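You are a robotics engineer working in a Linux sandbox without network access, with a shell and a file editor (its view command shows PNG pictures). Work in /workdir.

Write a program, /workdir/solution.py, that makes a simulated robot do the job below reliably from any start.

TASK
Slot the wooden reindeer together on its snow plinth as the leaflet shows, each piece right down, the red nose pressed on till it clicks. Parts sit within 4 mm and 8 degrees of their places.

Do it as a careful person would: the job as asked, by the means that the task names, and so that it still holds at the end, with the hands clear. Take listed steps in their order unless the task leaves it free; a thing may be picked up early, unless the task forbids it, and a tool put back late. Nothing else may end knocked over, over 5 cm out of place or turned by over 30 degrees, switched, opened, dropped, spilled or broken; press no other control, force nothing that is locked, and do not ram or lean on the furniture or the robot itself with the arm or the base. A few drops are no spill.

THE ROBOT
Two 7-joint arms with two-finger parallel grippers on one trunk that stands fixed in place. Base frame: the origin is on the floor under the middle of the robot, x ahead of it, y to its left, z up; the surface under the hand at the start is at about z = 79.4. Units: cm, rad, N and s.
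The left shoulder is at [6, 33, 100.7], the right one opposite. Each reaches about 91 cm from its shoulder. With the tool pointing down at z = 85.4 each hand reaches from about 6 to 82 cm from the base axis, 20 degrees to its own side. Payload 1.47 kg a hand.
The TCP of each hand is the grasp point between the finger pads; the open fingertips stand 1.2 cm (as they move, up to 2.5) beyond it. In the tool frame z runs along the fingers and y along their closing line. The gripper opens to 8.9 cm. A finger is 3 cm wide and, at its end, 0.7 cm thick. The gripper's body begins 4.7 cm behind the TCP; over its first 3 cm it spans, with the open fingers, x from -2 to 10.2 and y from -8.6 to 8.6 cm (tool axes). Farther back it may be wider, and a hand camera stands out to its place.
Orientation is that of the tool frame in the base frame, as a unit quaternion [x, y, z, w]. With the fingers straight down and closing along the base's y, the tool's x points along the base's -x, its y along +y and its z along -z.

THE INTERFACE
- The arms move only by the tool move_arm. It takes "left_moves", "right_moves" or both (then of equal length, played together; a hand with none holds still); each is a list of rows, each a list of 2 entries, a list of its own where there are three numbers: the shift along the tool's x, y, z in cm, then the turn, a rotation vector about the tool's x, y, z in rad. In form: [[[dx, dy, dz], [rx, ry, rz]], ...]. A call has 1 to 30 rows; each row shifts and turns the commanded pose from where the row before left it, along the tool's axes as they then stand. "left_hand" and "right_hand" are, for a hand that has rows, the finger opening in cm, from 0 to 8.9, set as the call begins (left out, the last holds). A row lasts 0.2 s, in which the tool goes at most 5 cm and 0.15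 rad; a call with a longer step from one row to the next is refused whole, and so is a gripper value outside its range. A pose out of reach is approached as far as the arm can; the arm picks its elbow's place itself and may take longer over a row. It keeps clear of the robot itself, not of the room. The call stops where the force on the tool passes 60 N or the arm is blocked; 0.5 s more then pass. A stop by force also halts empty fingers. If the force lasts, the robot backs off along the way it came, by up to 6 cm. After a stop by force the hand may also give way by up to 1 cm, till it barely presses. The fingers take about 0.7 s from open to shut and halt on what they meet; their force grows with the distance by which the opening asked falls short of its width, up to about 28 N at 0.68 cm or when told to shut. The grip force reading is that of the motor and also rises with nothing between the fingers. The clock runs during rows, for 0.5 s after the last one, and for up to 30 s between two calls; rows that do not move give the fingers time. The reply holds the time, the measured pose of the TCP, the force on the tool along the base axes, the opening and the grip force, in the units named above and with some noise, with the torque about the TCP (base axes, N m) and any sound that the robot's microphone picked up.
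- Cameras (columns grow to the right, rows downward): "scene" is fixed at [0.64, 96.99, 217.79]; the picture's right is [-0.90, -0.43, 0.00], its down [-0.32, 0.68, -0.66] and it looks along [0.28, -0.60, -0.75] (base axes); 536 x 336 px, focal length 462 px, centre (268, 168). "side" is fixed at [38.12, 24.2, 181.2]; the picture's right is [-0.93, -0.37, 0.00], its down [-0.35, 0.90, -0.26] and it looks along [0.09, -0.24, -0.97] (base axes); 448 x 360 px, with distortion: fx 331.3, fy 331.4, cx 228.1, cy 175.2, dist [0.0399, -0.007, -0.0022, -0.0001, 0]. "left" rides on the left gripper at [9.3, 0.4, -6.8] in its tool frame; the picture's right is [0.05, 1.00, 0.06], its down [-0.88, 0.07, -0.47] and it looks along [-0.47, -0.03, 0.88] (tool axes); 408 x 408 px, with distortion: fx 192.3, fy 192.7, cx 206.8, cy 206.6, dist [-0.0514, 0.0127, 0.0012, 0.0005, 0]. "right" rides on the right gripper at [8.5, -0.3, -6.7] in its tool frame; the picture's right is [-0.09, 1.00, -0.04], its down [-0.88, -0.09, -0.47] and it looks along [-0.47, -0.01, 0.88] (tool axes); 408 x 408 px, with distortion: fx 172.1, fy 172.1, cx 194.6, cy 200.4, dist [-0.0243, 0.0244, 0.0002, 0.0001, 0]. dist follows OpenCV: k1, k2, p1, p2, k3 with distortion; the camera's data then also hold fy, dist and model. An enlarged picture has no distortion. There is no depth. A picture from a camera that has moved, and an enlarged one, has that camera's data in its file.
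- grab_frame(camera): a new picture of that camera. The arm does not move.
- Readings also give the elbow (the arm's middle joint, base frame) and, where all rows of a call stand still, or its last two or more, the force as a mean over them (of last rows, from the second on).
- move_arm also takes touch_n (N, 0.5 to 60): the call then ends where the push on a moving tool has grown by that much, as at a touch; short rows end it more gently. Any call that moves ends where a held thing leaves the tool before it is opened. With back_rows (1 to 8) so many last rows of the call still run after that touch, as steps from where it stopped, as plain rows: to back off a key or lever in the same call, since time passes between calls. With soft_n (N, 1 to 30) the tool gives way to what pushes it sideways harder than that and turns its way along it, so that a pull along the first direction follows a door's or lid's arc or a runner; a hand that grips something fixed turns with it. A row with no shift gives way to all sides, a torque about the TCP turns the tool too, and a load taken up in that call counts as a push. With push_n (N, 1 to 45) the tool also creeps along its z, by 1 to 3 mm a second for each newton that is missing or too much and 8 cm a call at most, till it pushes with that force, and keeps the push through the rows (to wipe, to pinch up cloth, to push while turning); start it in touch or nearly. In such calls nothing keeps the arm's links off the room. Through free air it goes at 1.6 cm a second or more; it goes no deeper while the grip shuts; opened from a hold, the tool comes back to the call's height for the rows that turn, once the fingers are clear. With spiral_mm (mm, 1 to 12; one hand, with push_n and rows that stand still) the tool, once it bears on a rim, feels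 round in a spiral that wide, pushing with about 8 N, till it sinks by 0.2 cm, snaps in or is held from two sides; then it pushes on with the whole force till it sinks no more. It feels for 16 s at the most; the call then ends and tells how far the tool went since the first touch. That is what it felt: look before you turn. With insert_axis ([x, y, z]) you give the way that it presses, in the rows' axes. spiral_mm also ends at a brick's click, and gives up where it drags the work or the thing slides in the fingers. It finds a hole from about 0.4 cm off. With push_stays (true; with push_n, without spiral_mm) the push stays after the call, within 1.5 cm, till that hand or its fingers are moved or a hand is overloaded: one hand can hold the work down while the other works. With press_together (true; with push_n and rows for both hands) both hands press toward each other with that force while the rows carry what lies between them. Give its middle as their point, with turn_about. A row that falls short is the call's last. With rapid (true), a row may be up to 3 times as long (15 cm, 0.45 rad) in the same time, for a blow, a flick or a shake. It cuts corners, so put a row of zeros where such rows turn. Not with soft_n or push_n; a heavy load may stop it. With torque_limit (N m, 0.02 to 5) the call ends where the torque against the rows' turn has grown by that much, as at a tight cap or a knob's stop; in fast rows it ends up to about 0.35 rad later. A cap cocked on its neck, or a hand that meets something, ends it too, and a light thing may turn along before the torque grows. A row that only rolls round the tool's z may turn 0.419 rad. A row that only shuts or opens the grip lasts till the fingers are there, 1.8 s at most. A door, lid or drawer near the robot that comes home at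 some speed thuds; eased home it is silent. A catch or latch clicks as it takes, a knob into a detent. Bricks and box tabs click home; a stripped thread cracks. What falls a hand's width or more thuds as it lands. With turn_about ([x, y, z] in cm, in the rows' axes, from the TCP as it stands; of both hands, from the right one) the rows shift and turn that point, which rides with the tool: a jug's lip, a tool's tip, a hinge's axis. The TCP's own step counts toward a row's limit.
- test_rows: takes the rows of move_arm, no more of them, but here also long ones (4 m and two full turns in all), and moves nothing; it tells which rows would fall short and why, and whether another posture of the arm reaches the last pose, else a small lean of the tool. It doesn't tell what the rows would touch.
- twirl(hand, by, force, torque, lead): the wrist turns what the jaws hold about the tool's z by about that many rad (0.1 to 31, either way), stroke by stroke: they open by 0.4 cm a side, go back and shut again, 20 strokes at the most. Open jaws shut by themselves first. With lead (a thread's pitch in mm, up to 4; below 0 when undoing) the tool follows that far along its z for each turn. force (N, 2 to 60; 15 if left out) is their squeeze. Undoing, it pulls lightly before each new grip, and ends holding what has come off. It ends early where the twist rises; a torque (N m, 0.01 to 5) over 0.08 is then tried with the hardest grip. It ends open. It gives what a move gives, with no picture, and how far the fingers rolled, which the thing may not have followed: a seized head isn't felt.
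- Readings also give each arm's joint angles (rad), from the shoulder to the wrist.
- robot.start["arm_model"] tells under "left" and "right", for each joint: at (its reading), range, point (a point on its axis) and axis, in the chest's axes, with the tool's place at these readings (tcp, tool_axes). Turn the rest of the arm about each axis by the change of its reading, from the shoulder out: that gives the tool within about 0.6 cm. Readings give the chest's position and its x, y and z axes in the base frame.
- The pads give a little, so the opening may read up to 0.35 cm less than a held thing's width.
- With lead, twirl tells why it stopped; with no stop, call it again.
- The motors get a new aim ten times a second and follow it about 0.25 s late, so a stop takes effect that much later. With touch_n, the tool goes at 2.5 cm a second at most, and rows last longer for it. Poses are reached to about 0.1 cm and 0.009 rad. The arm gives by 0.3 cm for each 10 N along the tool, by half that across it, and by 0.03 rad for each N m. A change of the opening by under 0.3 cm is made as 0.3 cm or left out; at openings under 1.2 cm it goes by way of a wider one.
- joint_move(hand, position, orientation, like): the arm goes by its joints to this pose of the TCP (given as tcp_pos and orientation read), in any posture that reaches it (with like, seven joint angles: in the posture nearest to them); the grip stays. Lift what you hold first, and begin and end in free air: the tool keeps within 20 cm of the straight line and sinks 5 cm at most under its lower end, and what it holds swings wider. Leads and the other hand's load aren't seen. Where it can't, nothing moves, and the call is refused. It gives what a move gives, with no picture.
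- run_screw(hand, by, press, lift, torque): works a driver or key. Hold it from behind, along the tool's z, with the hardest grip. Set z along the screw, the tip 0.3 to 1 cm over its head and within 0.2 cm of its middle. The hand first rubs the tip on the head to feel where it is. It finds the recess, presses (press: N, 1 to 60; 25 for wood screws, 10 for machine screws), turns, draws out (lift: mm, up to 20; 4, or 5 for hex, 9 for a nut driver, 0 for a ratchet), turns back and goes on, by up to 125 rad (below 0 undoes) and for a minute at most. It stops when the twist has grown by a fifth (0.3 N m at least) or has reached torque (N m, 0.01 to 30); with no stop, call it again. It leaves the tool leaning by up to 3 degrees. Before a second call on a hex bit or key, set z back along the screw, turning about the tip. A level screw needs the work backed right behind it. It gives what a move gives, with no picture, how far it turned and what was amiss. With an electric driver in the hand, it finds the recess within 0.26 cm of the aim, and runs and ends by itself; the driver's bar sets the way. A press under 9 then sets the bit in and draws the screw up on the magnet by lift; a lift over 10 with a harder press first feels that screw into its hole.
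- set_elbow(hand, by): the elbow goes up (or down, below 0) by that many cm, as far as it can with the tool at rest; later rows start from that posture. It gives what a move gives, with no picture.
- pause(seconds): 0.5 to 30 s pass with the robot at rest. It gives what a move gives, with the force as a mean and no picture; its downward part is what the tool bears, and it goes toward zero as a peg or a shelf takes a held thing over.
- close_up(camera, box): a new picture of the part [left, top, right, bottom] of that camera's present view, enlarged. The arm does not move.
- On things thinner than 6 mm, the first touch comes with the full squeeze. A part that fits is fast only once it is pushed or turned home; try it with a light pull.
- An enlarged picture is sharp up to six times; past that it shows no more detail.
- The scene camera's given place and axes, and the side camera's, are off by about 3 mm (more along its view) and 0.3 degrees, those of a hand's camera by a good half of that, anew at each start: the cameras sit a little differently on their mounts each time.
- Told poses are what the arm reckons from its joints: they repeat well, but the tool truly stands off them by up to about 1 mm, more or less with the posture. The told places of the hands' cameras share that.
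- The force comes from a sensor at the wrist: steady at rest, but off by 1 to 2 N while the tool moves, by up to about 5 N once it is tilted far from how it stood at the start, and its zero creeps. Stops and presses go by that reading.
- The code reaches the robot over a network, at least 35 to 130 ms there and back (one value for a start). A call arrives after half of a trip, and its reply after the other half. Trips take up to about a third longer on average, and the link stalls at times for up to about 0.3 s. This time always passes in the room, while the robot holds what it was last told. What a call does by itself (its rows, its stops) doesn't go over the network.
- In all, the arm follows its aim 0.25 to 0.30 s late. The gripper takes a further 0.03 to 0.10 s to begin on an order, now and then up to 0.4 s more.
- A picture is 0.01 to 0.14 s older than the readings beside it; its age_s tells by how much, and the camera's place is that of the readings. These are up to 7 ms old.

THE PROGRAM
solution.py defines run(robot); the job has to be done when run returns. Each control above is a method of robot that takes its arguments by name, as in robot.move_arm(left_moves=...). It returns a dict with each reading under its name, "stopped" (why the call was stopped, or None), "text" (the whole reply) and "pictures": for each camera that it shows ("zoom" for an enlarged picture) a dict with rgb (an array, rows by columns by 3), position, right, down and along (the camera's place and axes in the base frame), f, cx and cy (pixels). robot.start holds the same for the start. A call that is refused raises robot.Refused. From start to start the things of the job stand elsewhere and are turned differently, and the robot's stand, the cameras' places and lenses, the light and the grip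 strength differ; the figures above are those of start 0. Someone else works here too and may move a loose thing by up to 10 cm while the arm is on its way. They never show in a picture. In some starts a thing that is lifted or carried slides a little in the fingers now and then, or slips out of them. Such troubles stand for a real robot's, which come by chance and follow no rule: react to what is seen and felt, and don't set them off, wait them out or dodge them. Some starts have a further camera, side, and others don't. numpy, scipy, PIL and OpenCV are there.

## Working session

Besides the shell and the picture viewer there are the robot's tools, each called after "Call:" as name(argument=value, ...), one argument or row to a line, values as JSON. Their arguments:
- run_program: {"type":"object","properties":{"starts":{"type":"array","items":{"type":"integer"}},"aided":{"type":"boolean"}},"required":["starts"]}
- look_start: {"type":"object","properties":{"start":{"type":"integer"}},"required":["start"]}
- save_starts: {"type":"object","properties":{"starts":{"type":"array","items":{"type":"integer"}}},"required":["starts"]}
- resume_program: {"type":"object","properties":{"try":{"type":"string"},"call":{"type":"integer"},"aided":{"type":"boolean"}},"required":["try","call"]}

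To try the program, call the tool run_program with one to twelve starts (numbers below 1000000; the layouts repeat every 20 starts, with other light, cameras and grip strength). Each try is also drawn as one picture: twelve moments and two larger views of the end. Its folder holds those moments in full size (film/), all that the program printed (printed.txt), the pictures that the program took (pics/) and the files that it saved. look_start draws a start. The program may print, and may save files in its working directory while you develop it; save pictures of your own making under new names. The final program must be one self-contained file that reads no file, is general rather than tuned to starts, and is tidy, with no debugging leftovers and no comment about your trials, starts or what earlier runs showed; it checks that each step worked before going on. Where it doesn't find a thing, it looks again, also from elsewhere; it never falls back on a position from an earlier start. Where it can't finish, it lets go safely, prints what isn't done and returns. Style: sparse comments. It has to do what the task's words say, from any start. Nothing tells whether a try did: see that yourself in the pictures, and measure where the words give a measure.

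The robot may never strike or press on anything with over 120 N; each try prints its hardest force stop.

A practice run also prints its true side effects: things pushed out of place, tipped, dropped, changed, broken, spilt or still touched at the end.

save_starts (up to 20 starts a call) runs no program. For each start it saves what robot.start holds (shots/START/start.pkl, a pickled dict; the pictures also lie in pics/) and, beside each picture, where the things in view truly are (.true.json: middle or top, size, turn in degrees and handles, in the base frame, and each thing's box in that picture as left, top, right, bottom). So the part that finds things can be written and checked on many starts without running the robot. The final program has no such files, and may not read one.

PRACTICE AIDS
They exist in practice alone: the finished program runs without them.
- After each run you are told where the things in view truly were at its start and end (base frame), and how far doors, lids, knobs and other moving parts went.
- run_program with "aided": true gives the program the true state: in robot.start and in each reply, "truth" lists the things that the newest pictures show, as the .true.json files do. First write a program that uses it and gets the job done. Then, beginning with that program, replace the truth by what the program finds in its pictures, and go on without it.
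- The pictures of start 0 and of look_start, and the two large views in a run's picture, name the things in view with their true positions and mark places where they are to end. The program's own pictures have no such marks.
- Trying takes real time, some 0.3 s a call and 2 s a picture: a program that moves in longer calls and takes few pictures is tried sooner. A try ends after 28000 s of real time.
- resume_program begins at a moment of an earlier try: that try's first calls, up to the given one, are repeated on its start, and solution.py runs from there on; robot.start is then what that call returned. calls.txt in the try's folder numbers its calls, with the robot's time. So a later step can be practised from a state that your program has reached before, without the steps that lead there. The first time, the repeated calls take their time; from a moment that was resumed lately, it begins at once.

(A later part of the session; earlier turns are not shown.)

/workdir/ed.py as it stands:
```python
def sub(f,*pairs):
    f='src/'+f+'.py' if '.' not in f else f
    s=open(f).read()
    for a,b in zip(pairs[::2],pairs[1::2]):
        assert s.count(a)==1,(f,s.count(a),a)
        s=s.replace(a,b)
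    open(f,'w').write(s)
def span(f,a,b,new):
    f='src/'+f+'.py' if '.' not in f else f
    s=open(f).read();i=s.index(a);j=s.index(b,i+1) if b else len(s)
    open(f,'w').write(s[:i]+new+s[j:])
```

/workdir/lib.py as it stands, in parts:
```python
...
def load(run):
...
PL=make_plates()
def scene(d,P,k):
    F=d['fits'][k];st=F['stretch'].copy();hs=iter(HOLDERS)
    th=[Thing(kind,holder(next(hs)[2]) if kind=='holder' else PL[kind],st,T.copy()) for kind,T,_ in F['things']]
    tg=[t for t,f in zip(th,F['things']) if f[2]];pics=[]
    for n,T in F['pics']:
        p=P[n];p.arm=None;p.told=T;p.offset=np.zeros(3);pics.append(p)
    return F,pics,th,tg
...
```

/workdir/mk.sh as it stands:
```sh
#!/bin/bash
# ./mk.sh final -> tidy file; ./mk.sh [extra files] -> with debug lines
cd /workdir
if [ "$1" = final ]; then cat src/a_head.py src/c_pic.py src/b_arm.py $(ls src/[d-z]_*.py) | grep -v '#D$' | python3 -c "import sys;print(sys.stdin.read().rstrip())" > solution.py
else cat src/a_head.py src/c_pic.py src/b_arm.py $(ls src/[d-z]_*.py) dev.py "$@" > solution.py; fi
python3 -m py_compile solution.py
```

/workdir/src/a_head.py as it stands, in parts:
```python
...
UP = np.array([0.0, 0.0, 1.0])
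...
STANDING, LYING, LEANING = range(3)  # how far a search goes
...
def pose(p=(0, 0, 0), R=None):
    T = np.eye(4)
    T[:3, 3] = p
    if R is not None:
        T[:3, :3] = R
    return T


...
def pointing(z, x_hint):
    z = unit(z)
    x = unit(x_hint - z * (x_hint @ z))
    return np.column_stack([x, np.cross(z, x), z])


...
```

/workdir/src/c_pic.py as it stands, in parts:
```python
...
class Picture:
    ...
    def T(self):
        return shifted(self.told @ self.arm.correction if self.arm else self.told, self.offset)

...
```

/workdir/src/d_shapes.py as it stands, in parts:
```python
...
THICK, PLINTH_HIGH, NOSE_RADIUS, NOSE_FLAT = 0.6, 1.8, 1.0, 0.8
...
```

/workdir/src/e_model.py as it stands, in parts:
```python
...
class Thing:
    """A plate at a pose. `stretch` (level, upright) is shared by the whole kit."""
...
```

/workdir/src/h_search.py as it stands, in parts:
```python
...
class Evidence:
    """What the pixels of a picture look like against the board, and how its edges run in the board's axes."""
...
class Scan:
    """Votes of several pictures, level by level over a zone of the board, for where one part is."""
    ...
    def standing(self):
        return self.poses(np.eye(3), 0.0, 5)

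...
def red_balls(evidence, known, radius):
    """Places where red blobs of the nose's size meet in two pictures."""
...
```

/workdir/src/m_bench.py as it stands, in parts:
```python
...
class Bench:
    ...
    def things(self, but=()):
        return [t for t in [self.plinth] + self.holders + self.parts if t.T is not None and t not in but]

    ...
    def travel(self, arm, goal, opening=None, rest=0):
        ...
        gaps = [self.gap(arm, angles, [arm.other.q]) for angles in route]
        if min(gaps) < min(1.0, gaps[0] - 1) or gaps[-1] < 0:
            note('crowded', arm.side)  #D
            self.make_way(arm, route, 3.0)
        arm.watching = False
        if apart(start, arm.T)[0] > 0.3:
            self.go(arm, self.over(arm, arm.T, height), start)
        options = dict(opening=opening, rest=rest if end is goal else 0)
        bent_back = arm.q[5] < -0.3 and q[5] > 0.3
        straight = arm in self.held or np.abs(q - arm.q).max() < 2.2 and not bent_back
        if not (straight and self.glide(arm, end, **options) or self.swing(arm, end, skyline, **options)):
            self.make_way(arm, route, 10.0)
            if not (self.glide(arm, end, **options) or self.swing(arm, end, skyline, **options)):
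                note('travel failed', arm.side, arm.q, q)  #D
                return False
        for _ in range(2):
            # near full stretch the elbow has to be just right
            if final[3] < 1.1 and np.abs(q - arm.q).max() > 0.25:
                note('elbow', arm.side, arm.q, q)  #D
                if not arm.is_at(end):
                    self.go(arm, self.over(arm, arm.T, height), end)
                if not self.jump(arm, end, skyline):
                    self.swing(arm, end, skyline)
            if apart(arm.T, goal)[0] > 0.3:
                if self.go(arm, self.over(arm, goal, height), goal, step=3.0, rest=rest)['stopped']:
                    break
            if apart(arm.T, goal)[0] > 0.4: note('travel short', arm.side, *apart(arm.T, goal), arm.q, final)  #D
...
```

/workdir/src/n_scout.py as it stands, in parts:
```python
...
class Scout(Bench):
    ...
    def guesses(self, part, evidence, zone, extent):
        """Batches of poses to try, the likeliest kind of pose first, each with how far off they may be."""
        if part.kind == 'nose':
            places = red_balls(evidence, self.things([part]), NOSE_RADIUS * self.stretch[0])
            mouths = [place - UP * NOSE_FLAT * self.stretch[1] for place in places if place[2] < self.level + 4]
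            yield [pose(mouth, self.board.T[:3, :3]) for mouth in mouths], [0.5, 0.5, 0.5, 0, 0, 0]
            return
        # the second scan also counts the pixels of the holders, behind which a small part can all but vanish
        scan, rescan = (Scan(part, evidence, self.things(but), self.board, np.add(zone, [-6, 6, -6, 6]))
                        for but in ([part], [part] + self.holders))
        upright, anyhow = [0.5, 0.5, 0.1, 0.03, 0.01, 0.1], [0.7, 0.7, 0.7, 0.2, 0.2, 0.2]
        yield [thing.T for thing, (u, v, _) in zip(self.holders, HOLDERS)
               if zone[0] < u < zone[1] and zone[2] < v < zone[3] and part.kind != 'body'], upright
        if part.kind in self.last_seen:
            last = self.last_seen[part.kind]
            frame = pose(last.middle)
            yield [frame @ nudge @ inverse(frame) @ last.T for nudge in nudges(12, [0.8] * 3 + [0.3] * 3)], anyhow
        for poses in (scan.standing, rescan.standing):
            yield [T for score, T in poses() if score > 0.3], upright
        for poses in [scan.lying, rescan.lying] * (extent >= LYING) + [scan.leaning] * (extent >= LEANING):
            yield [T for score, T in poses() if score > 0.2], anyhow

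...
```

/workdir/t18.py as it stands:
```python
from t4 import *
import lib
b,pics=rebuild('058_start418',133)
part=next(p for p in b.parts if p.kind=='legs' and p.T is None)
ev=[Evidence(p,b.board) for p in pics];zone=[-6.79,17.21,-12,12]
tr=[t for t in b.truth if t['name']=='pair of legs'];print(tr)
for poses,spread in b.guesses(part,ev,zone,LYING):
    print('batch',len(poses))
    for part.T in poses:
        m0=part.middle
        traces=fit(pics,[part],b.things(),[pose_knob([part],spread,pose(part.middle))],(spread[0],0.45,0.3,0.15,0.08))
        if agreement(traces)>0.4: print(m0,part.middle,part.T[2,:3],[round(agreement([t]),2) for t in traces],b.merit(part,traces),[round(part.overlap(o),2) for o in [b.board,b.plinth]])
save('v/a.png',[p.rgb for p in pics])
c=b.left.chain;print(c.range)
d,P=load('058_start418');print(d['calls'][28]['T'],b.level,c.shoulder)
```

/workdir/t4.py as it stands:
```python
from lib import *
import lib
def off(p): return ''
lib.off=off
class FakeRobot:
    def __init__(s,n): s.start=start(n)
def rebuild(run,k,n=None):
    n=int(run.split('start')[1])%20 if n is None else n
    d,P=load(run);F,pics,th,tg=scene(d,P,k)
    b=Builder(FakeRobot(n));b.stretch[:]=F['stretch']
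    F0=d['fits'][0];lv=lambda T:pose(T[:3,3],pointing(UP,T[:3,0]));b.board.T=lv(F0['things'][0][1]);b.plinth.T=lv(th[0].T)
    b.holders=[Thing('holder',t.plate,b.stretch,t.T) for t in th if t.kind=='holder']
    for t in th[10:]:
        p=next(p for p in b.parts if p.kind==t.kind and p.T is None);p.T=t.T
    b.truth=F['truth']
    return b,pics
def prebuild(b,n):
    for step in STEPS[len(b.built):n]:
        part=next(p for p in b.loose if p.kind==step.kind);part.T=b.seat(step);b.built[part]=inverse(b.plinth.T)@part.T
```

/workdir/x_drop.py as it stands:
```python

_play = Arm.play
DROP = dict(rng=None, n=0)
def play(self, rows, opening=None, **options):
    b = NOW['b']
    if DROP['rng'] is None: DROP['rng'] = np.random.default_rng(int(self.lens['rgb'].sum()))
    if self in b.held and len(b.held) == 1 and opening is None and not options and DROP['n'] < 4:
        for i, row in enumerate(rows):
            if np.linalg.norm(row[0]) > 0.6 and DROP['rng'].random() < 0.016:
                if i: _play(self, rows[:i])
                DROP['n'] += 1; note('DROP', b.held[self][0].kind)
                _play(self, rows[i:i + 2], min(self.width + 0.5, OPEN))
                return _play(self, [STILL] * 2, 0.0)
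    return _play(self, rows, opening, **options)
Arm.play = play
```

```bash
cd /workdir && export OMP_NUM_THREADS=1 OPENBLAS_NUM_THREADS=1 && cp -r src src_bak9 && python3 - <<'E'
from ed import *
sub('m_bench',"""        bent_back = arm.q[5] < -0.3 and q[5] > 0.3
""","""        bent_back = arm.q[5] < -0.3 and q[5] > 0.3 or arm.q[2] < 0 < q[2]
""","""            # near full stretch the elbow has to be just right
            if final[3] < 1.1 and np.abs(q - arm.q).max() > 0.25:
""","""            # near full stretch the elbow has to be just right, and a shoulder bent back soon comes to its end
            if final[3] < 1.1 and np.abs(q - arm.q).max() > 0.25 or arm.q[2] < 0 < q[2]:
""")
sub('n_scout',"""        # the second scan also counts the pixels of the holders, behind which a small part can all but vanish
""","""        # the second scan also counts the pixels of the holders and the plinth, in front of which a part may lie
""","""for but in ([part], [part] + self.holders))""","""for but in ([part], [part, self.plinth, *self.holders]))""")
E
python3 t18.py 2>&1 | cut -c1-250 | head -40
```

```text
[{'name': 'pair of legs', 'centre': [57.0, -5.5, 73.3], 'size': [6.0, 0.6, 10.9], 'yaw': -29.0, 'tilt': 90, 'foot_top_z': [73.0, 73.6]}, {'name': 'pair of legs', 'centre': [97.5, 3.2, 70.8], 'size': [6.0, 0.6, 10.9], 'yaw': 80.0, 'tilt': 90, 'foot_to
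batch 0
batch 0
batch 0
batch 0
batch 14
[56.933 -5.381 73.347] [57.004 -5.482 73.307] [-0.003  1.    -0.005] [np.float64(1.0), np.float64(0.96), np.float64(0.97)] 0.9746974697469747 [np.float64(0.0), np.float64(0.0)]
[57.177 -5.438 72.793] [57.004 -5.482 73.306] [-0.003  1.    -0.005] [np.float64(1.0), np.float64(0.96), np.float64(0.96)] 0.9746974697469747 [np.float64(0.0), np.float64(0.0)]
[57.477 -5.251 72.24 ] [57.006 -5.481 73.304] [-0.003  1.    -0.005] [np.float64(1.0), np.float64(0.96), np.float64(0.97)] 0.976897689768977 [np.float64(0.0), np.float64(0.0)]
[57.778 -5.065 71.686] [57.968 -4.846 71.797] [0.009 0.999 0.053] [np.float64(0.5), np.float64(0.05)] 0.0 [np.float64(0.0), np.float64(0.98)]
[57.762 -4.034 73.347] [57.005 -5.48  73.307] [-0.003  1.    -0.005] [np.float64(0.99), np.float64(0.96), np.float64(0.97)] 0.9746974697469747 [np.float64(0.0), np.float64(0.0)]
[57.762 -4.034 72.793] [57.006 -5.48  73.306] [-0.003  1.    -0.005] [np.float64(0.99), np.float64(0.96), np.float64(0.97)] 0.9724972497249725 [np.float64(0.0), np.float64(0.0)]
[56.349 -6.784 73.347] [57.002 -5.484 73.308] [-0.003  1.    -0.005] [np.float64(1.0), np.float64(0.96), np.float64(0.97)] 0.9746974697469747 [np.float64(0.0), np.float64(0.0)]
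[56.592 -6.841 72.793] [57.003 -5.484 73.307] [-0.003  1.    -0.005] [np.float64(1.0), np.float64(0.96), np.float64(0.96)] 0.9735973597359736 [np.float64(0.0), np.float64(0.0)]
[ 37.638 -16.53   76.018] [ 37.486 -16.56   76.019] [ 0.103 -0.061  0.993] [np.float64(0.46), np.float64(0.25), np.float64(0.33)] 0.0 [np.float64(0.01), np.float64(0.0)]
[ 37.094 -16.66   78.509] [ 36.763 -16.692  78.525] [ 0.025 -0.064  0.998] [np.float64(0.2), np.float64(0.37)] 0.0 [np.float64(0.0), np.float64(0.0)]
[[-3.054  3.054]
 [-2.025  2.059]
 [-3.054  3.054]
 [-0.052  3.159]
 [-3.054  3.054]
 [-1.658  3.107]
 [-3.054  3.054]]
[[ -0.995  -0.081   0.057  65.68 ]
 [ -0.083   0.996  -0.022  11.09 ]
 [ -0.055  -0.026  -0.998 105.21 ]
 [  0.      0.      0.      1.   ]] 71.40550505322643 [  6.013  32.988 100.72 ]
```

```bash
cd /workdir && export OMP_NUM_THREADS=1 OPENBLAS_NUM_THREADS=1 && nproc && cat > t19.py <<'E'
from t4 import *
from multiprocessing import Pool
def job(run):
    try: d,P=load(run)
    except Exception: return []
    out=[]
    for k,F in enumerate(d['fits']):
        if F['tag'] not in('search','hole') or not F['truth']: continue
        tr=[t for t in F['truth'] if t['name']=='red nose']
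        if not tr: continue
        F,pics,th,tg=scene(d,P,k)
        lv=lambda T:pose(T[:3,3],pointing(UP,T[:3,0]))
        board=Thing('board',PL['board'],F['stretch'],lv(d['fits'][0]['things'][0][1]))
        c=np.array(tr[0]['centre'])
        if c[2]>board.T[2,3]+4: continue
        ev=[Evidence(p,board) for p in pics];r=[]
        for skip in(('nose',),('nose','plinth'),('nose','plinth','holder')):
            pl=[p for p in red_balls(ev,[t for t in th if t.kind not in skip],NOSE_RADIUS*F['stretch'][0]) if p[2]<board.T[2,3]+4]
            e=[np.linalg.norm(p-c) for p in pl]
            r+=[min(e,default=9),sum(x>1 for x in e)]
        out.append((run,k,F['tag'],r))
    return out
runs=[r[5:] for g in('04[1-9]*','058*') for r in sorted(glob.glob('runs/'+g))]
with Pool(4) as p: R=sum(p.map(job,runs),[])
A=np.array([r[3] for r in R]);print(len(A),(A[:,::2]<0.6).sum(0),A[:,1::2].sum(0))
for r in R:
    a=np.array(r[3][::2])<0.6
    if a.any() and not a.all(): print(r[:3],np.array(r[3]))
E
timeout 560 python3 t19.py 2>&1 | tail -30
```

```text
1
107 [83 83 83] [1. 1. 1.]
```

```bash
cd /workdir && export OMP_NUM_THREADS=1 OPENBLAS_NUM_THREADS=1 && python3 - <<'E'
from ed import *
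sub('n_scout',"""            places = red_balls(evidence, self.things([part]), NOSE_RADIUS * self.stretch[0])
""","""            places = red_balls(evidence, self.things([part, self.plinth, *self.holders]), NOSE_RADIUS * self.stretch[0])
""")
span('n_scout',"        # the second scan also counts","        upright, anyhow =","""        # further scans also count the pixels of the holders and of the plinth, against which a part can all but vanish
        scans = [Scan(part, evidence, self.things([part, *but]), self.board, np.add(zone, [-6, 6, -6, 6]))
                 for but in [[], self.holders] + [[self.plinth]] * bool(zone[0] < 10 and zone[1] > -10)]
""")
span('n_scout',"        for poses in (scan.standing, rescan.standing):","            yield [T for score, T in poses() if score > 0.2]","""        for scan in scans[:2]:
            yield [T for score, T in scan.standing() if score > 0.3], upright
        lying, leaning = [scan.lying for scan in scans], [scan.leaning for scan in scans[::2]]
        for poses in lying * (extent >= LYING) + leaning * (extent >= LEANING):
""")
E
python3 t18.py 2>&1 | cut -c1-120 | head -12; grep -n "ZONE" src/e_model.py src/d_shapes.py; grep -n "Trouble(\|lost(\|Lost(\|Gone(" src/*.py | grep "'"; grep -n -A16 "^STEPS" src/*.py
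```

```text
[{'name': 'pair of legs', 'centre': [57.0, -5.5, 73.3], 'size': [6.0, 0.6, 10.9], 'yaw': -29.0, 'tilt': 90, 'foot_top_z'
batch 0
batch 0
batch 1
batch 0
batch 14
[ 37.638 -16.53   76.018] [ 37.486 -16.56   76.019] [ 0.103 -0.061  0.993] [np.float64(0.46), np.float64(0.25), np.float
[ 37.094 -16.66   78.509] [ 36.763 -16.692  78.525] [ 0.025 -0.064  0.998] [np.float64(0.2), np.float64(0.37)] 0.0 [np.f
batch 12
[56.933 -5.381 73.347] [57.004 -5.482 73.307] [-0.003  1.    -0.005] [np.float64(1.0), np.float64(0.96), np.float64(0.97
[57.177 -5.438 72.793] [57.004 -5.482 73.306] [-0.003  1.    -0.005] [np.float64(1.0), np.float64(0.96), np.float64(0.96
[57.477 -5.251 72.24 ] [57.006 -5.481 73.304] [-0.003  1.    -0.005] [np.float64(1.0), np.float64(0.96), np.float64(0.97
src/e_model.py:8:ZONES, MIDDLE_ZONE = [(-36, -14, -16, 9), (4, 37, -20, 8)], (-14, 14, -22, 8)
src/e_model.py:9:OUTER_ZONES = [(4, 37, 2, 22), (-36, 4, 2, 22), (30, 50, -24, 12), (-52, -30, -24, 12)]
src/b_arm.py:108:            raise Trouble('the %s arm refused a move' % self.side) from refusal
src/m_bench.py:107:                raise self.lost(part, 'slipped out of the fingers')
src/m_bench.py:116:        return Lost('the %s %s' % (part.kind, why))
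src/m_bench.py:240:            raise Trouble('the %s hand did not get to where it was needed' % arm.side)
src/n_scout.py:20:        raise Trouble('the plinth was not found')
src/n_scout.py:50:            raise Trouble('the plinth was not recognised')
src/n_scout.py:150:            raise Gone('the %s was not found' % kind)
src/o_hand.py:175:                raise self.lost(part, 'is caught')
src/o_hand.py:186:            raise self.lost(part, 'has been moved')
src/o_hand.py:199:            raise self.lost(part, 'was missed by the fingers')
src/o_hand.py:251:                raise Trouble('the %s was not seen in the fingers' % part.kind)
src/o_hand.py:255:            raise Trouble('the %s could not be taken over' % part.kind)
src/o_hand.py:304:            raise Lost('the nose is not where it was')
src/o_hand.py:363:        raise Trouble('the nose would not stand on its hole')
src/o_hand.py:370:            raise self.lost(part, 'could not be grasped')
src/p_build.py:80:        raise Trouble('the %s and its place were not both seen' % step.name)
src/p_build.py:138:        raise Trouble('the %s did not go in' % step.name)
src/p_build.py:158:            raise Trouble('no hand can press there')
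src/p_build.py:242:        raise Trouble('no grasp suits the %s' % step.name)
src/p_build.py:262:            raise self.lost(part, 'is not in its place') from None
src/p_build.py:265:                raise Trouble('the nose did not click')
src/p_build.py:281:        raise Trouble('the %s does not sit right' % step.name)
src/e_model.py:14:STEPS = [Step('front legs', 'legs', LEG_X, 0.6, 1.2, 1.2), Step('hind legs', 'legs', -LEG_X, 0.6, 1.2, 1.2),
src/e_model.py-15-         Step('body', 'body', 0.0, 7.8, 4.0, 2.0), Step('nose', 'nose', 13.4, 10.42, 0.9, 0.9),
src/e_model.py-16-         Step('front rib', 'rib', 2.6, 0.4, 4.8, 2.0), Step('hind rib', 'rib', -2.6, 0.4, 4.6, 1.8),
src/e_model.py-17-         Step('saddle', 'saddle', 0.0, 0.4, 4.6, 1.8), Step('tail', 'tail', -7.2, 2.6, 2.45, 1.25),
src/e_model.py-18-         Step('ears', 'ears', 7.0, 9.2, 2.5, 1.3), Step('antlers', 'antlers', 9.3, 9.0, 2.7, 1.3)]
src/e_model.py-19-
src/e_model.py-20-
src/e_model.py-21-def mirrored(half):
src/e_model.py-22-    return list(half) + [(-x, z) for x, z in reversed(half) if x > 0]
src/e_model.py-23-
src/e_model.py-24-
src/e_model.py-25-def rectangle(x, y, length, width):
src/e_model.py-26-    return [(x + a * length / 2, y + b * width / 2) for a, b in ((-1, -1), (1, -1), (1, 1), (-1, 1))]
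src/e_model.py-27-
src/e_model.py-28-
src/e_model.py-29-class Plate:
src/e_model.py-30-    """Outlines (the first one anticlockwise, holes clockwise) drawn out along a third axis."""
```

```bash
cd /workdir && python3 - <<'E'
from ed import *
sub('n_scout',"'the %s was not found' % kind","'the %s could not be found' % kind")
sub('o_hand',"'is caught'","'got caught'","'has been moved'","'had been moved'","'was missed by the fingers'","'could not be gripped'","was not seen in the fingers","could not be seen in the fingers","'could not be grasped'","'offered no grasp'")
sub('p_build',"the %s and its place were not both seen","the %s and the seat could not both be seen","'is not in its place'","'could not be seen in place'","does not sit right","did not sit right")
E
./mk.sh x_drop.py && awk 'length>120' src/*.py | grep -v '#D$'
```

```text
(no output)
```

Call:
run_program(
  starts=[418,421,423,426,430,431,433,436],
  aided=true,
)

```text
start 418: the program ran to its end; ended at 1072 s after 579 calls; force stops 0; side effects: none; picture: runs/059_start418/film.png
truly, at the start (base frame, cm): pair of legs middle [68.7, 22.8, 76.8], turned 1.0 degrees; pair of legs middle [65.6, 11.3, 76.8], turned -175.0 degrees; reindeer rib middle [61.2, 23.3, 74.0], turned 77.0 degrees; reindeer rib middle [57.1, 12.4, 74.0], turned 77.0 degrees; red saddle middle [49.8, 19.9, 74.3], turned 77.0 degrees; white tail middle [39.9, -18.2, 73.9], turned 77.0 degrees; pair of ears middle [36.9, -31.0, 73.0], turned 77.0 degrees; pair of antlers middle [46.8, -27.5, 75.8], turned 77.0 degrees; reindeer body middle [56.3, -30.1, 76.8], turned -103.0 degrees; red nose middle [43.2, -11.3, 72.2], turned 76.0 degrees; reindeer board middle [52.4, -5.7, 71.6], turned -103.0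 degrees; snow plinth middle [56.7, -5.8, 72.2], turned -103.0 degrees; reindeer leaflet middle [78.7, -16.6, 83.1], turned -100.0 degrees
truly, at the end (base frame, cm): pair of legs middle [55.7, -10.6, 77.4], turned -13.0 degrees; pair of legs middle [57.9, -1.1, 77.4], turned -13.0 degrees; reindeer rib middle [57.4, -3.5, 82.2], turned 167.0 degrees; reindeer rib middle [56.2, -8.3, 82.2], turned -13.0 degrees; red saddle middle [56.8, -5.9, 82.5], turned 166.0 degrees; white tail middle [58.4, 0.7, 84.0], turned 167.0 degrees; pair of ears middle [55.2, -12.3, 89.3], turned 167.0 degrees; pair of antlers middle [54.8, -14.5, 91.9], turned 166.0 degrees; reindeer body middle [56.1, -8.6, 84.6], turned -103.0 degrees; red nose middle [53.9, -18.2, 89.6], turned 75.0 degrees; brass candle cup middle [52.0, -55.7, 72.8], turned -126.0 degrees; brass candle cup middle [53.0, -62.7, 72.8], turned -101.0 degrees; brass candle cup middle [60.6, -56.2, 72.8], turned -77.0 degrees; beeswax candle middle [66.4, -54.1, 75.7], turned -150.0 degrees; reindeer board middle [52.4, -5.8, 71.6], turned -103.0 degrees
Trying again: the legs could not be seen in place.
Trying again: the legs slipped out of the fingers.
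Trying again: the legs slipped out of the fingers.
Trying again: the legs slipped out of the fingers.
The reindeer is built.

start 421: the program ran to its end; ended at 1190 s after 543 calls; force stops 0; side effects: deer rib on the floor; picture: runs/059_start421/film.png
truly, at the start (base frame, cm): pair of legs middle [68.8, 27.4, 78.1], turned 6.0 degrees; pair of legs middle [65.3, 14.4, 78.1], turned 20.0 degrees; reindeer rib middle [57.5, 29.1, 75.3], turned 68.0 degrees; reindeer rib middle [56.3, 16.7, 75.3], turned 76.0 degrees; red saddle middle [48.8, 24.6, 75.6], turned 76.0 degrees; white tail middle [37.8, -14.8, 75.2], turned 76.0 degrees; pair of ears middle [36.3, -27.3, 74.3], turned 82.0 degrees; pair of antlers middle [46.8, -24.3, 77.1], turned 77.0 degrees; reindeer body middle [54.7, -27.5, 78.1], turned -104.0 degrees; red nose middle [41.3, -4.1, 73.5], turned -19.0 degrees; snow plinth middle [55.6, -2.2, 73.5], turned -104.0 degrees; reindeer board middle [51.1, -2.1, 72.9], turned -104.0 degrees; reindeer leaflet middle [82.1, -14.4, 84.7], turned -121.0 degrees
truly, at the end (base frame, cm): pair of legs middle [56.9, 2.6, 78.7], turned -14.0 degrees; pair of legs middle [54.5, -7.2, 78.7], turned -14.0 degrees; reindeer rib middle [55.1, -4.8, 83.5], turned -14.0 degrees; reindeer rib middle [15.0, 49.5, 1.5], turned 60.0 degrees; red saddle middle [48.8, 24.6, 75.6], turned 76.0 degrees; white tail middle [37.8, -14.8, 75.2], turned 76.0 degrees; pair of ears middle [36.3, -27.3, 74.3], turned 82.0 degrees; pair of antlers middle [45.1, -24.2, 74.2], turned 65.0 degrees; reindeer body middle [55.0, -5.1, 85.9], turned -104.0 degrees; red nose middle [52.5, -15.1, 91.0], turned -19.0 degrees; brass candle cup middle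 [55.6, -53.5, 74.2], turned -157.0 degrees; brass candle cup middle [59.3, -61.8, 74.2], turned -91.0 degrees; beeswax candle middle [66.5, -59.6, 77.1], turned -157.0 degrees; brass candle cup middle [48.9, -70.4, 74.2], turned -131.0 degrees
Trying again: the body slipped out of the fingers.
Trying again: the rib slipped out of the fingers.
Not done: hind rib, saddle, tail, ears, antlers (the rib could not be found).

start 423: the program ran to its end; ended at 892 s after 597 calls; force stops 0; side effects: none; picture: runs/059_start423/film.png
truly, at the start (base frame, cm): pair of legs middle [64.3, 23.5, 78.8], turned 93.0 degrees; pair of legs middle [64.6, 15.8, 78.8], turned 157.0 degrees; reindeer rib middle [55.6, 26.7, 76.1], turned 95.0 degrees; reindeer rib middle [54.2, 17.4, 76.1], turned 89.0 degrees; red saddle middle [47.9, 21.8, 76.4], turned 83.0 degrees; white tail middle [42.0, -17.5, 76.0], turned 83.0 degrees; pair of ears middle [41.9, -29.8, 75.1], turned 77.0 degrees; pair of antlers middle [49.9, -26.1, 77.9], turned 83.0 degrees; reindeer body middle [59.7, -27.7, 78.8], turned -97.0 degrees; red nose middle [36.8, -12.6, 73.5], turned 140.0 degrees; snow plinth middle [57.6, -3.3, 74.3], turned -97.0 degrees; reindeer board middle [53.2, -3.7, 73.7], turned -97.0 degrees; reindeer leaflet middle [83.2, -9.9, 85.3], turned -103.0 degrees; beeswax candle middle [73.9, -52.8, 77.6], turned -125.0 degrees; brass candle cup middle [68.4, -56.1, 75.1], turned -97.0 degrees; brass candle cup middle [61.1, -59.2, 75.1], turned -83.0 degrees
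truly, at the end (base frame, cm): pair of legs middle [58.2, 1.6, 79.4], turned 173.0 degrees; pair of legs middle [57.0, -8.1, 79.4], turned 173.0 degrees; reindeer rib middle [57.3, -5.7, 84.1], turned 173.0 degrees; reindeer rib middle [57.9, -0.8, 84.1], turned -7.0 degrees; red saddle middle [57.5, -3.3, 84.4], turned 173.0 degrees; white tail middle [58.4, 3.5, 85.9], turned 173.0 degrees; pair of ears middle [56.7, -9.9, 91.1], turned -7.0 degrees; pair of antlers middle [56.5, -12.1, 93.7], turned 173.0 degrees; reindeer body middle [57.2, -6.0, 86.5], turned -97.0 degrees; red nose middle [56.0, -15.9, 91.4], turned 131.0 degrees; brass candle cup middle [61.1, -59.2, 75.1], turned -83.0 degrees
Trying again: the nose had been moved.
Trying again: the rib slipped out of the fingers.
Trying again: the rib slipped out of the fingers.
The reindeer is built.

start 426: the program ran to its end; ended at 950 s after 556 calls; force stops 0; side effects: none; picture: runs/059_start426/film.png
truly, at the start (base frame, cm): pair of legs middle [71.6, 18.0, 71.6], turned -17.0 degrees; pair of legs middle [66.9, 10.4, 71.6], turned 175.0 degrees; reindeer rib middle [65.3, 23.7, 68.8], turned 55.0 degrees; reindeer rib middle [59.0, 14.8, 68.8], turned 55.0 degrees; red saddle middle [55.1, 24.2, 69.1], turned 55.0 degrees; white tail middle [30.3, -7.0, 68.7], turned 62.0 degrees; pair of ears middle [26.7, -17.1, 67.7], turned 66.0 degrees; pair of antlers middle [35.2, -17.6, 70.6], turned 55.0 degrees; reindeer body middle [44.4, -24.0, 71.5], turned -124.0 degrees; red nose middle [31.2, -1.4, 66.9], turned 3.0 degrees; reindeer leaflet middle [65.4, -20.4, 77.6], turned -124.0 degrees; snow plinth middle [52.0, -1.5, 66.9], turned -125.0 degrees;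 reindeer board middle [48.1, 0.1, 66.3], turned -125.0 degrees; beeswax candle middle [44.0, -50.5, 70.2], turned -172.0 degrees
truly, at the end (base frame, cm): pair of legs middle [54.8, 2.3, 72.1], turned -35.0 degrees; pair of legs middle [45.5, -10.9, 67.6], turned 145.0 degrees; reindeer rib middle [65.3, 23.7, 68.8], turned 55.0 degrees; reindeer rib middle [59.0, 14.8, 68.8], turned 55.0 degrees; red saddle middle [55.1, 24.2, 69.1], turned 55.0 degrees; white tail middle [30.3, -7.0, 68.7], turned 62.0 degrees; pair of ears middle [26.7, -17.1, 67.7], turned 66.0 degrees; pair of antlers middle [35.2, -17.6, 70.6], turned 55.0 degrees; reindeer body middle [44.6, 7.8, 71.5], turned -127.0 degrees; red nose middle [31.2, -1.4, 66.9], turned 3.0 degrees; beeswax candle middle [44.0, -50.5, 70.2], turned -172.0 degrees; brass candle cup middle [37.1, -49.7, 67.7], turned -179.0 degrees; brass candle cup middle [38.2, -56.2, 67.7], turned -128.0 degrees; beeswax candle middle [44.4, -60.2, 70.2], turned -95.0 degrees; beeswax candle middle [49.6, -59.1, 70.2], turned -141.0 degrees; brass candle cup middle [22.9, -57.4, 67.7], turned -105.0 degrees
Trying again: the legs slipped out of the fingers.
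Trying again: the body did not sit right.
Trying again: the body and the seat could not both be seen.
Trying again: the body slipped out of the fingers.
Trying again: the body and the seat could not both be seen.
Trying again: the body slipped out of the fingers.
Trying again: the body and the seat could not both be seen.
Trying again: the body and the seat could not both be seen.
Not done: body, nose, front rib, hind rib, saddle, tail, ears, antlers (the body and the seat could not both be seen).

start 430: the program ran to its end; ended at 734 s after 246 calls; force stops 0; side effects: none; picture: runs/059_start430/film.png
truly, at the start (base frame, cm): pair of legs middle [55.7, 19.8, 79.4], turned 31.0 degrees; pair of legs middle [55.5, 11.0, 79.4], turned 3.0 degrees; reindeer rib middle [46.6, 20.4, 76.7], turned 90.0 degrees; reindeer rib middle [44.4, 9.9, 76.7], turned 98.0 degrees; red saddle middle [37.6, 14.7, 76.9], turned 90.0 degrees; white tail middle [36.7, -25.0, 76.6], turned 90.0 degrees; pair of ears middle [38.3, -38.1, 75.6], turned 83.0 degrees; pair of antlers middle [43.4, -32.3, 78.4], turned 93.0 degrees; reindeer body middle [55.6, -32.9, 79.4], turned -90.0 degrees; red nose middle [37.5, -19.0, 74.8], turned -90.0 degrees; reindeer board middle [46.2, -9.9, 74.2], turned -90.0 degrees; snow plinth middle [50.4, -8.9, 74.8], turned -90.0 degrees; reindeer leaflet middle [77.5, -9.7, 86.1], turned -94.0 degrees
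truly, at the end (base frame, cm): pair of legs middle [50.4, -4.0, 80.0], turned 0.0 degrees; pair of legs middle [50.4, -13.9, 80.0], turned 0.0 degrees; reindeer rib middle [46.6, 20.4, 76.7], turned 90.0 degrees; reindeer rib middle [44.4, 9.9, 76.7], turned 98.0 degrees; red saddle middle [37.6, 14.7, 76.9], turned 90.0 degrees; white tail middle [36.7, -25.0, 76.6], turned 90.0 degrees; pair of ears middle [38.3, -38.1, 75.6], turned 83.0 degrees; pair of antlers middle [43.4, -32.3, 78.4], turned 93.0 degrees; reindeer body middle [50.9, -39.6, 77.3], turned 90.0 degrees; red nose middle [37.5, -19.0, 74.8], turned -90.0 degrees; reindeer board middle [46.2, -9.9, 74.2], turned -90.0 degrees; snow plinth middle [50.4, -8.9, 74.8], turned -90.0 degrees; brass candle cup middle [56.7, -65.3, 75.6], turned -136.0 degrees
Trying again: the body could not be seen in place.
Not done: body, nose, front rib, hind rib, saddle, tail, ears, antlers (the body could not be found).

start 431: the program ran to its end; ended at 1020 s after 575 calls; force stops 0; side effects: none; picture: runs/059_start431/film.png
truly, at the start (base frame, cm): pair of legs middle [49.7, 26.4, 80.4], turned 163.0 degrees; pair of legs middle [51.9, 13.3, 80.4], turned -138.0 degrees; reindeer rib middle [41.9, 23.4, 77.7], turned 97.0 degrees; reindeer rib middle [45.1, 11.5, 77.7], turned 105.0 degrees; red saddle middle [32.4, 18.0, 78.0], turned 103.0 degrees; white tail middle [38.0, -20.1, 77.6], turned 97.0 degrees; pair of ears middle [40.6, -30.3, 76.7], turned 105.0 degrees; pair of antlers middle [45.9, -27.6, 79.4], turned 97.0 degrees; reindeer body middle [54.5, -24.0, 80.3], turned -86.0 degrees; red nose middle [34.8, -15.4, 75.9], turned 178.0 degrees; snow plinth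 middle [48.9, -3.5, 75.9], turned -83.0 degrees; reindeer board middle [45.0, -4.9, 75.3], turned -83.0 degrees; reindeer leaflet middle [77.2, -2.5, 86.7], turned -95.0 degrees
truly, at the end (base frame, cm): pair of legs middle [48.5, -0.2, 80.9], turned -172.0 degrees; pair of legs middle [59.8, -9.0, 75.8], turned -76.0 degrees; reindeer rib middle [41.9, 23.4, 77.7], turned 97.0 degrees; reindeer rib middle [45.1, 11.5, 77.7], turned 105.0 degrees; red saddle middle [32.4, 18.0, 78.0], turned 103.0 degrees; white tail middle [38.0, -20.1, 77.6], turned 97.0 degrees; pair of ears middle [40.6, -30.3, 76.7], turned 105.0 degrees; pair of antlers middle [45.9, -27.6, 79.4], turned 97.0 degrees; reindeer body middle [37.4, -1.6, 80.3], turned -96.0 degrees; red nose middle [34.8, -15.4, 75.9], turned 178.0 degrees; brass candle cup middle [64.2, -53.5, 76.6], turned -34.0 degrees; reindeer board middle [45.0, -4.9, 75.3], turned -83.0 degrees; snow plinth middle [49.2, -4.8, 75.9], turned -82.0 degrees
Trying again: the body did not sit right.
Trying again: the body and the seat could not both be seen.
Trying again: the body and the seat could not both be seen.
Trying again: the body slipped out of the fingers.
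Trying again: the body and the seat could not both be seen.
Trying again: the body and the seat could not both be seen.
Trying again: the body and the seat could not both be seen.
Not done: body, nose, front rib, hind rib, saddle, tail, ears, antlers (the body and the seat could not both be seen).

start 433: the program ran to its end; ended at 1304 s after 639 calls; force stops 0; side effects: deer saddle on the floor; picture: runs/059_start433/film.png
truly, at the start (base frame, cm): pair of legs middle [61.2, 28.0, 82.9], turned -176.0 degrees; pair of legs middle [62.1, 19.2, 82.9], turned -153.0 degrees; reindeer rib middle [53.5, 29.1, 79.9], turned 96.0 degrees; reindeer rib middle [53.1, 17.2, 79.9], turned 96.0 degrees; red saddle middle [43.2, 22.1, 80.2], turned 96.0 degrees; white tail middle [46.4, -19.2, 79.8], turned 96.0 degrees; pair of ears middle [45.4, -33.5, 78.7], turned 101.0 degrees; pair of antlers middle [54.4, -25.3, 81.8], turned 109.0 degrees; reindeer body middle [66.8, -25.4, 82.8], turned -84.0 degrees; red nose middle [48.5, -3.8, 77.9], turned 6.0 degrees; reindeer board middle [54.6, -2.5, 77.2], turned -84.0 degrees; snow plinth middle [58.9, -1.1, 77.9], turned -84.0 degrees
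truly, at the end (base frame, cm): pair of legs middle [58.5, 4.1, 83.5], turned -174.0 degrees; pair of legs middle [59.5, -6.2, 83.5], turned -174.0 degrees; reindeer rib middle [58.7, 1.5, 88.7], turned -174.0 degrees; reindeer rib middle [59.3, -3.6, 88.7], turned -174.0 degrees; red saddle middle [18.1, 26.7, 0.8], turned -38.0 degrees; white tail middle [46.4, -19.2, 79.8], turned 96.0 degrees; pair of ears middle [45.4, -33.5, 78.7], turned 101.0 degrees; pair of antlers middle [54.4, -25.3, 81.8], turned 109.0 degrees; reindeer body middle [59.3, -3.9, 91.3], turned -84.0 degrees; red nose middle [60.3, -14.3, 96.8], turned 22.0 degrees
Trying again: the legs could not be seen in place.
Trying again: the legs slipped out of the fingers.
Trying again: the rib slipped out of the fingers.
Trying again: the rib could not be seen in place.
Trying again: the saddle slipped out of the fingers.
Not done: saddle, tail, ears, antlers (the saddle could not be found).

start 436: the program ran to its end; ended at 1034 s after 569 calls; force stops 0; side effects: none; picture: runs/059_start436/film.png
truly, at the start (base frame, cm): pair of legs middle [68.4, 24.3, 83.3], turned -11.0 degrees; pair of legs middle [65.7, 12.7, 83.3], turned -146.0 degrees; reindeer rib middle [57.1, 27.6, 80.1], turned 73.0 degrees; reindeer rib middle [56.0, 14.7, 80.1], turned 78.0 degrees; red saddle middle [49.2, 21.7, 80.4], turned 77.0 degrees; white tail middle [37.6, -19.6, 80.0], turned 78.0 degrees; pair of ears middle [34.6, -33.9, 78.9], turned 78.0 degrees; pair of antlers middle [45.5, -29.8, 82.1], turned 78.0 degrees; reindeer body middle [54.7, -32.0, 83.2], turned -101.0 degrees; red nose middle [43.6, -4.3, 78.0], turned 49.0 degrees; snow plinth middle [56.0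, -5.5, 78.0], turned -102.0 degrees; reindeer board middle [51.2, -5.5, 77.3], turned -102.0 degrees
truly, at the end (base frame, cm): pair of legs middle [57.3, -0.3, 83.9], turned -12.0 degrees; pair of legs middle [55.1, -10.9, 83.9], turned -12.0 degrees; reindeer rib middle [56.7, -3.0, 89.4], turned -12.0 degrees; reindeer rib middle [55.6, -8.2, 89.4], turned 168.0 degrees; red saddle middle [56.2, -5.6, 89.7], turned -12.0 degrees; white tail middle [57.8, 1.7, 91.5], turned 168.0 degrees; pair of ears middle [54.6, -12.8, 97.6], turned 167.0 degrees; pair of antlers middle [54.2, -15.2, 100.6], turned 168.0 degrees; reindeer body middle [55.6, -8.6, 92.1], turned -102.0 degrees; red nose middle [53.3, -19.3, 97.9], turned -21.0 degrees; brass candle cup middle [59.9, -58.2, 78.7], turned -87.0 degrees; brass candle cup middle [56.2, -64.7, 78.7], turned -65.0 degrees; reindeer board middle [51.3, -5.5, 77.3], turned -102.0 degrees; snow plinth middle [56.2, -5.6, 78.0], turned -102.0 degrees
Trying again: the legs slipped out of the fingers.
Trying again: the legs slipped out of the fingers.
Trying again: the body slipped out of the fingers.
Trying again: the body slipped out of the fingers.
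The reindeer is built.
```

```bash
cd /workdir && cat n.sh; for s in 426 431; do echo == $s; awk '/pick body/{f=1} f' runs/059_start$s/notes.txt | grep -v " confirm \| view " | cut -c1-230 | head -32; done
```

```text
#!/bin/bash
# n.sh run [width] [from time]: compact notes
grep -v -E " view | found [a-z]+ [0-9]|^ +(File|try|if|for|raise|~|\^|[a-z_, ]+=|self)|Traceback" runs/$1/notes.txt | awk -v t=${3:-0} '$1+0>=t || $1+0==0' | sed -E "s/array//g; s/ +/ /g; s/'//g; s/\[ /[/g; s/ \]/]/g; s/-0\. /0 /g; s/ 0\. / 0 /g; s/([ [(-])0\./\1./g; s/stopped in row/row/; s/[(),]//g; s/\[-?\.? ?0? 0 -?\.\] \[-?\.? ?0? 0 -?\.\] //" | cut -c1-${2:-200}
== 426
 281.7 pick body right faces 0.57 tip [2.57 0.   2.05] [0. 1. 0.] [ 0.25  0.   -0.97] z [-0.14 -0.21 -0.97]
 294.0 grip 0.58 0.55 [-0.1  1.  -0.1] [ 0.05 -0.03  0.05]
 295.5 lift [ 0.2  0.1 -0.3]
 296.7 lift [ 0.3 -0.1 -0.3]
 302.4 DROP body
 304.6 LOST body slipped out of the fingers [ 2.72 -0.18 20.04]
 307.5   support #44 [(195, 0.93), (109, 0.91), (258, 0.99), (132, 0.95)] [array([ 0.17,  0.01,  0.01,  1.55, -0.08, -0.22]), array([ 0.12,  0.05, -0.02, -0.47,  0.09, -0.18])] [ 0.06 -0.02  0.01]
 307.5   piece body #45 0.89 [ 0.18  0.14  1.3  -0.47  6.31 -0.02] 12 [(235, 0.87), (463, 0.9)] ('true', array([0.08, 0.08, 0.03]), 6)
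 307.5 SEATED body 0.32 1.29 6.33
 319.4    ! right move_arm [-1.1 -1.2  2.5] stopped in row 18 (right hand): touch
 322.3   support #46 [(141, 0.77), (135, 0.95), (288, 0.96), (157, 0.98)] [array([ 0.03, -0.03,  0.02,  1.62, -0.06,  0.25]), array([-0.09, -0.03,  0.02, -0.05,  0.08,  0.16])] [ 0.01  0.01 -0.01]
 322.3   piece body #47 0.92 [-0.1  -0.09  0.65  0.14  0.19  0.01] 0 [(450, 0.92), (458, 0.92)] ('true', array([0.01, 0.15, 0.13]), 6)
 322.3 SEATED body 0.29 1.28 6.51
 330.8    ! right move_arm [-1.  -1.2  2.3] stopped in row 18 (right hand): touch
 333.7   support #48 [(131, 0.79), (136, 0.93), (276, 0.98), (149, 0.97)] [array([ 0.09,  0.02,  0.02,  1.71, -0.08,  0.14]), array([-0.  ,  0.02,  0.02, -0.02,  0.06,  0.06])] [ 0.02  0.01 -0.01]
 333.7   piece body #49 0.92 [-0.08  0.    0.62  0.36  0.11 -0.03] 0 [(449, 0.92), (459, 0.92)] ('true', array([0.09, 0.17, 0.11]), 6)
 333.7 SEATED body 0.29 1.27 6.61
 333.7 TROUBLE the body did not sit right
 337.7 crowded right
 350.8 search body [ -9.03  14.97 -12.2   11.8 ] #58 cpu 66 s, 300 MB
 361.1 pick body right faces 0.59 tip [2.   0.   2.53] [0. 1. 0.] [ 0.  0. -1.] z [ 0.07  0.09 -0.99]
 371.8 grip 0.58 0.55 [-1.  -0.2  0.1] [ 0.03  0.04 -0.07]
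 373.3 lift [-0.5 -0.6 -1. ]
 374.5 lift [-0.4 -0.4 -0.8]
 378.4   support #61 [(143, 0.17), (84, 0.93), (362, 0.09), (210, 0.99)] [array([ 0.17, -0.05,  0.  ,  0.14, -0.03,  0.3 ]), array([ 0.11, -0.09, -0.03, -0.36,  0.1 ,  0.39])] [ 0.02 -0.    0.01]
 378.4   piece body #62 0.89 [ 0.01  0.04  0.06  0.   -0.   -0.  ] 0 [(128, 0.84), (360, 0.9)] ('true', array([0.01, 0.01, 0.06]), 0)
 388.1 refind 0.96 [-0.02  0.04  0.    0.    0.   -0.12] #63
 388.1   support #64 [(145, 0.15), (84, 0.92), (315, 0.08), (288, 0.91)] [array([ 0.03, -0.05, -0.  ,  0.11, -0.01,  0.26]), array([-0.02, -0.08, -0.03, -0.39,  0.02,  0.28])] [0.01 0.01 0.  ]
 388.1   piece body #65 0.8 [ 0.02  0.02  0.    0.   -0.23 -0.  ] 0 [(131, 0.81), (237, 0.79)] ('true', array([0.03, 0.01, 0.08]), 0)
 399.3 refind 0.96 [-0.05  0.    0.    0.    0.   -0.19] #66
 399.3   support #67 [(148, 0.18), (85, 0.93), (277, 0.03), (208, 0.93)] [array([ 0.03, -0.06,  0.  ,  0.07, -0.  ,  0.23]), array([-0.04, -0.09, -0.04, -0.31,  0.15,  0.28])] [-0.01 -0.01  0.01]
 399.3   piece body #68 0.85 [-0.   -0.   -0.02 -0.    0.3  -0.  ] 0 [(132, 0.81), (272, 0.86)] ('true', array([ 0.1 , -0.01,  0.04]), 0)
== 431
 193.2 pick body right faces 0.4 tip [2.33 0.   1.99] [0. 1. 0.] [ 0.  0. -1.] z [-0.  0. -1.]
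 206.1 grip 0.51 0.53 [0.5 0.2 0.5] [-0.08 -0.02 -0.01]
 207.5 lift [-0.1  0.1 -0.3]
 208.8 lift [ 0.2  0.1 -0.3]
 214.7   support #30 [(152, 0.98), (92, 0.89), (342, 0.99), (324, 0.98)] [array([ 0.07, -0.09, -0.02,  0.16, -0.04,  0.68]), array([-0.05, -0.19, -0.01, -0.45,  0.09,  0.58])] [-0.08 -0.05  0.  ]
 214.7   piece body #31 0.83 [-0.04  0.06  0.01 -0.   -0.15 -0.  ] 0 [(130, 0.8), (231, 0.84)] ('true', array([0.08, 0.06, 0.04]), 0)
 216.4 DROP body
 218.8 LOST body slipped out of the fingers [ 2.56 -0.   16.7 ]
 221.9   support #32 [(182, 0.97), (113, 0.89), (277, 0.87), (245, 0.96)] [array([-0.07,  0.05,  0.04,  1.74, -0.14, -0.55]), array([-0.02,  0.02, -0.01, -0.78,  0.08, -0.62])] [-0.05 -0.04 -0.03]
 221.9   piece body #33 0.83 [ 0.28  0.03  1.17  0.86  5.96 -0.86] 12 [(200, 0.9), (393, 0.79)] ('true', array([0.  , 0.06, 0.03]), 7)
 221.9 SEATED body 0.41 1.12 6.03
 235.3    ! right move_arm [ 0.4 -1.2  1.5] stopped in row 18 (right hand): touch
 238.5   support #34 [(138, 0.65), (148, 0.92), (274, 0.89), (269, 0.95)] [array([ 0.12, -0.04,  0.03,  2.21, -0.12,  0.15]), array([ 0.02, -0.05,  0.02, -0.6 ,  0.06, -0.05])] [-0.03 -0.01 -0.03]
 238.5   piece body #35 0.85 [-0.13 -0.06  0.64 -0.82  0.75  0.04] 0 [(456, 0.81), (409, 0.89)] ('true', array([0.  , 0.16, 0.07]), 7)
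 238.5 SEATED body 0.35 1.2 6.74
 247.6    ! right move_arm [ 0.1 -1.7  1.9] stopped in row 17 (right hand): touch
 250.7   support #36 [(135, 0.69), (140, 0.92), (272, 0.89), (259, 0.96)] [array([ 0.07, -0.04,  0.02,  2.26, -0.13,  0.29]), array([-0.04, -0.07,  0.01, -0.55,  0.05,  0.12])] [-0.04 -0.02 -0.04]
 250.7   piece body #37 0.86 [-0.05  0.02  0.58 -0.08  0.07  0.01] 0 [(459, 0.82), (407, 0.9)] ('true', array([0.03, 0.14, 0.05]), 7)
 250.7 SEATED body 0.36 1.19 6.81
 250.7 TROUBLE the body did not sit right
 254.6 crowded right
 261.8 search body [ -9.12  14.88 -12.    12.  ] #46 cpu 50 s, 284 MB
 268.4 pick body right faces 0.54 tip [2.13 0.   1.1 ] [0. 1. 0.] [ 0.25  0.   -0.97] z [ 0.02 -0.13 -0.99]
 279.4 grip 0.51 0.53 [-0.7 -0.9  0.3] [ 0.05 -0.1  -0.11]
 281.1 lift [-0.1  0.2 -2.9]
 282.3    PLINTH MOVED 109 right move_arm [ 0.2 -0.2  1.4]
 282.3 lift [ 0.1  0.  -3.6]
 282.3 refind 0.6 [0. 0. 0. 0. 0. 0.] #49
 285.0    PLINTH MOVED 110 right move_arm [ 0.  -0.2  4.3]
 286.2    PLINTH MOVED 111 right move_arm [ 0.  -0.5 -0.5]
 287.7    PLINTH MOVED 112 right move_arm [-0.1 -0.2 -1.9]
 287.7   support #50 [(159, 0.18), (112, 0.06), (362, 0.06), (235, 0.04)] [array([-0.09, -0.26, -0.  ,  0.21, -0.  , -1.9 ]), array([ 0.28, -0.24, -0.03,  0.  ,  0.  , -1.91])] [0.04 0.03 0.02]
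```

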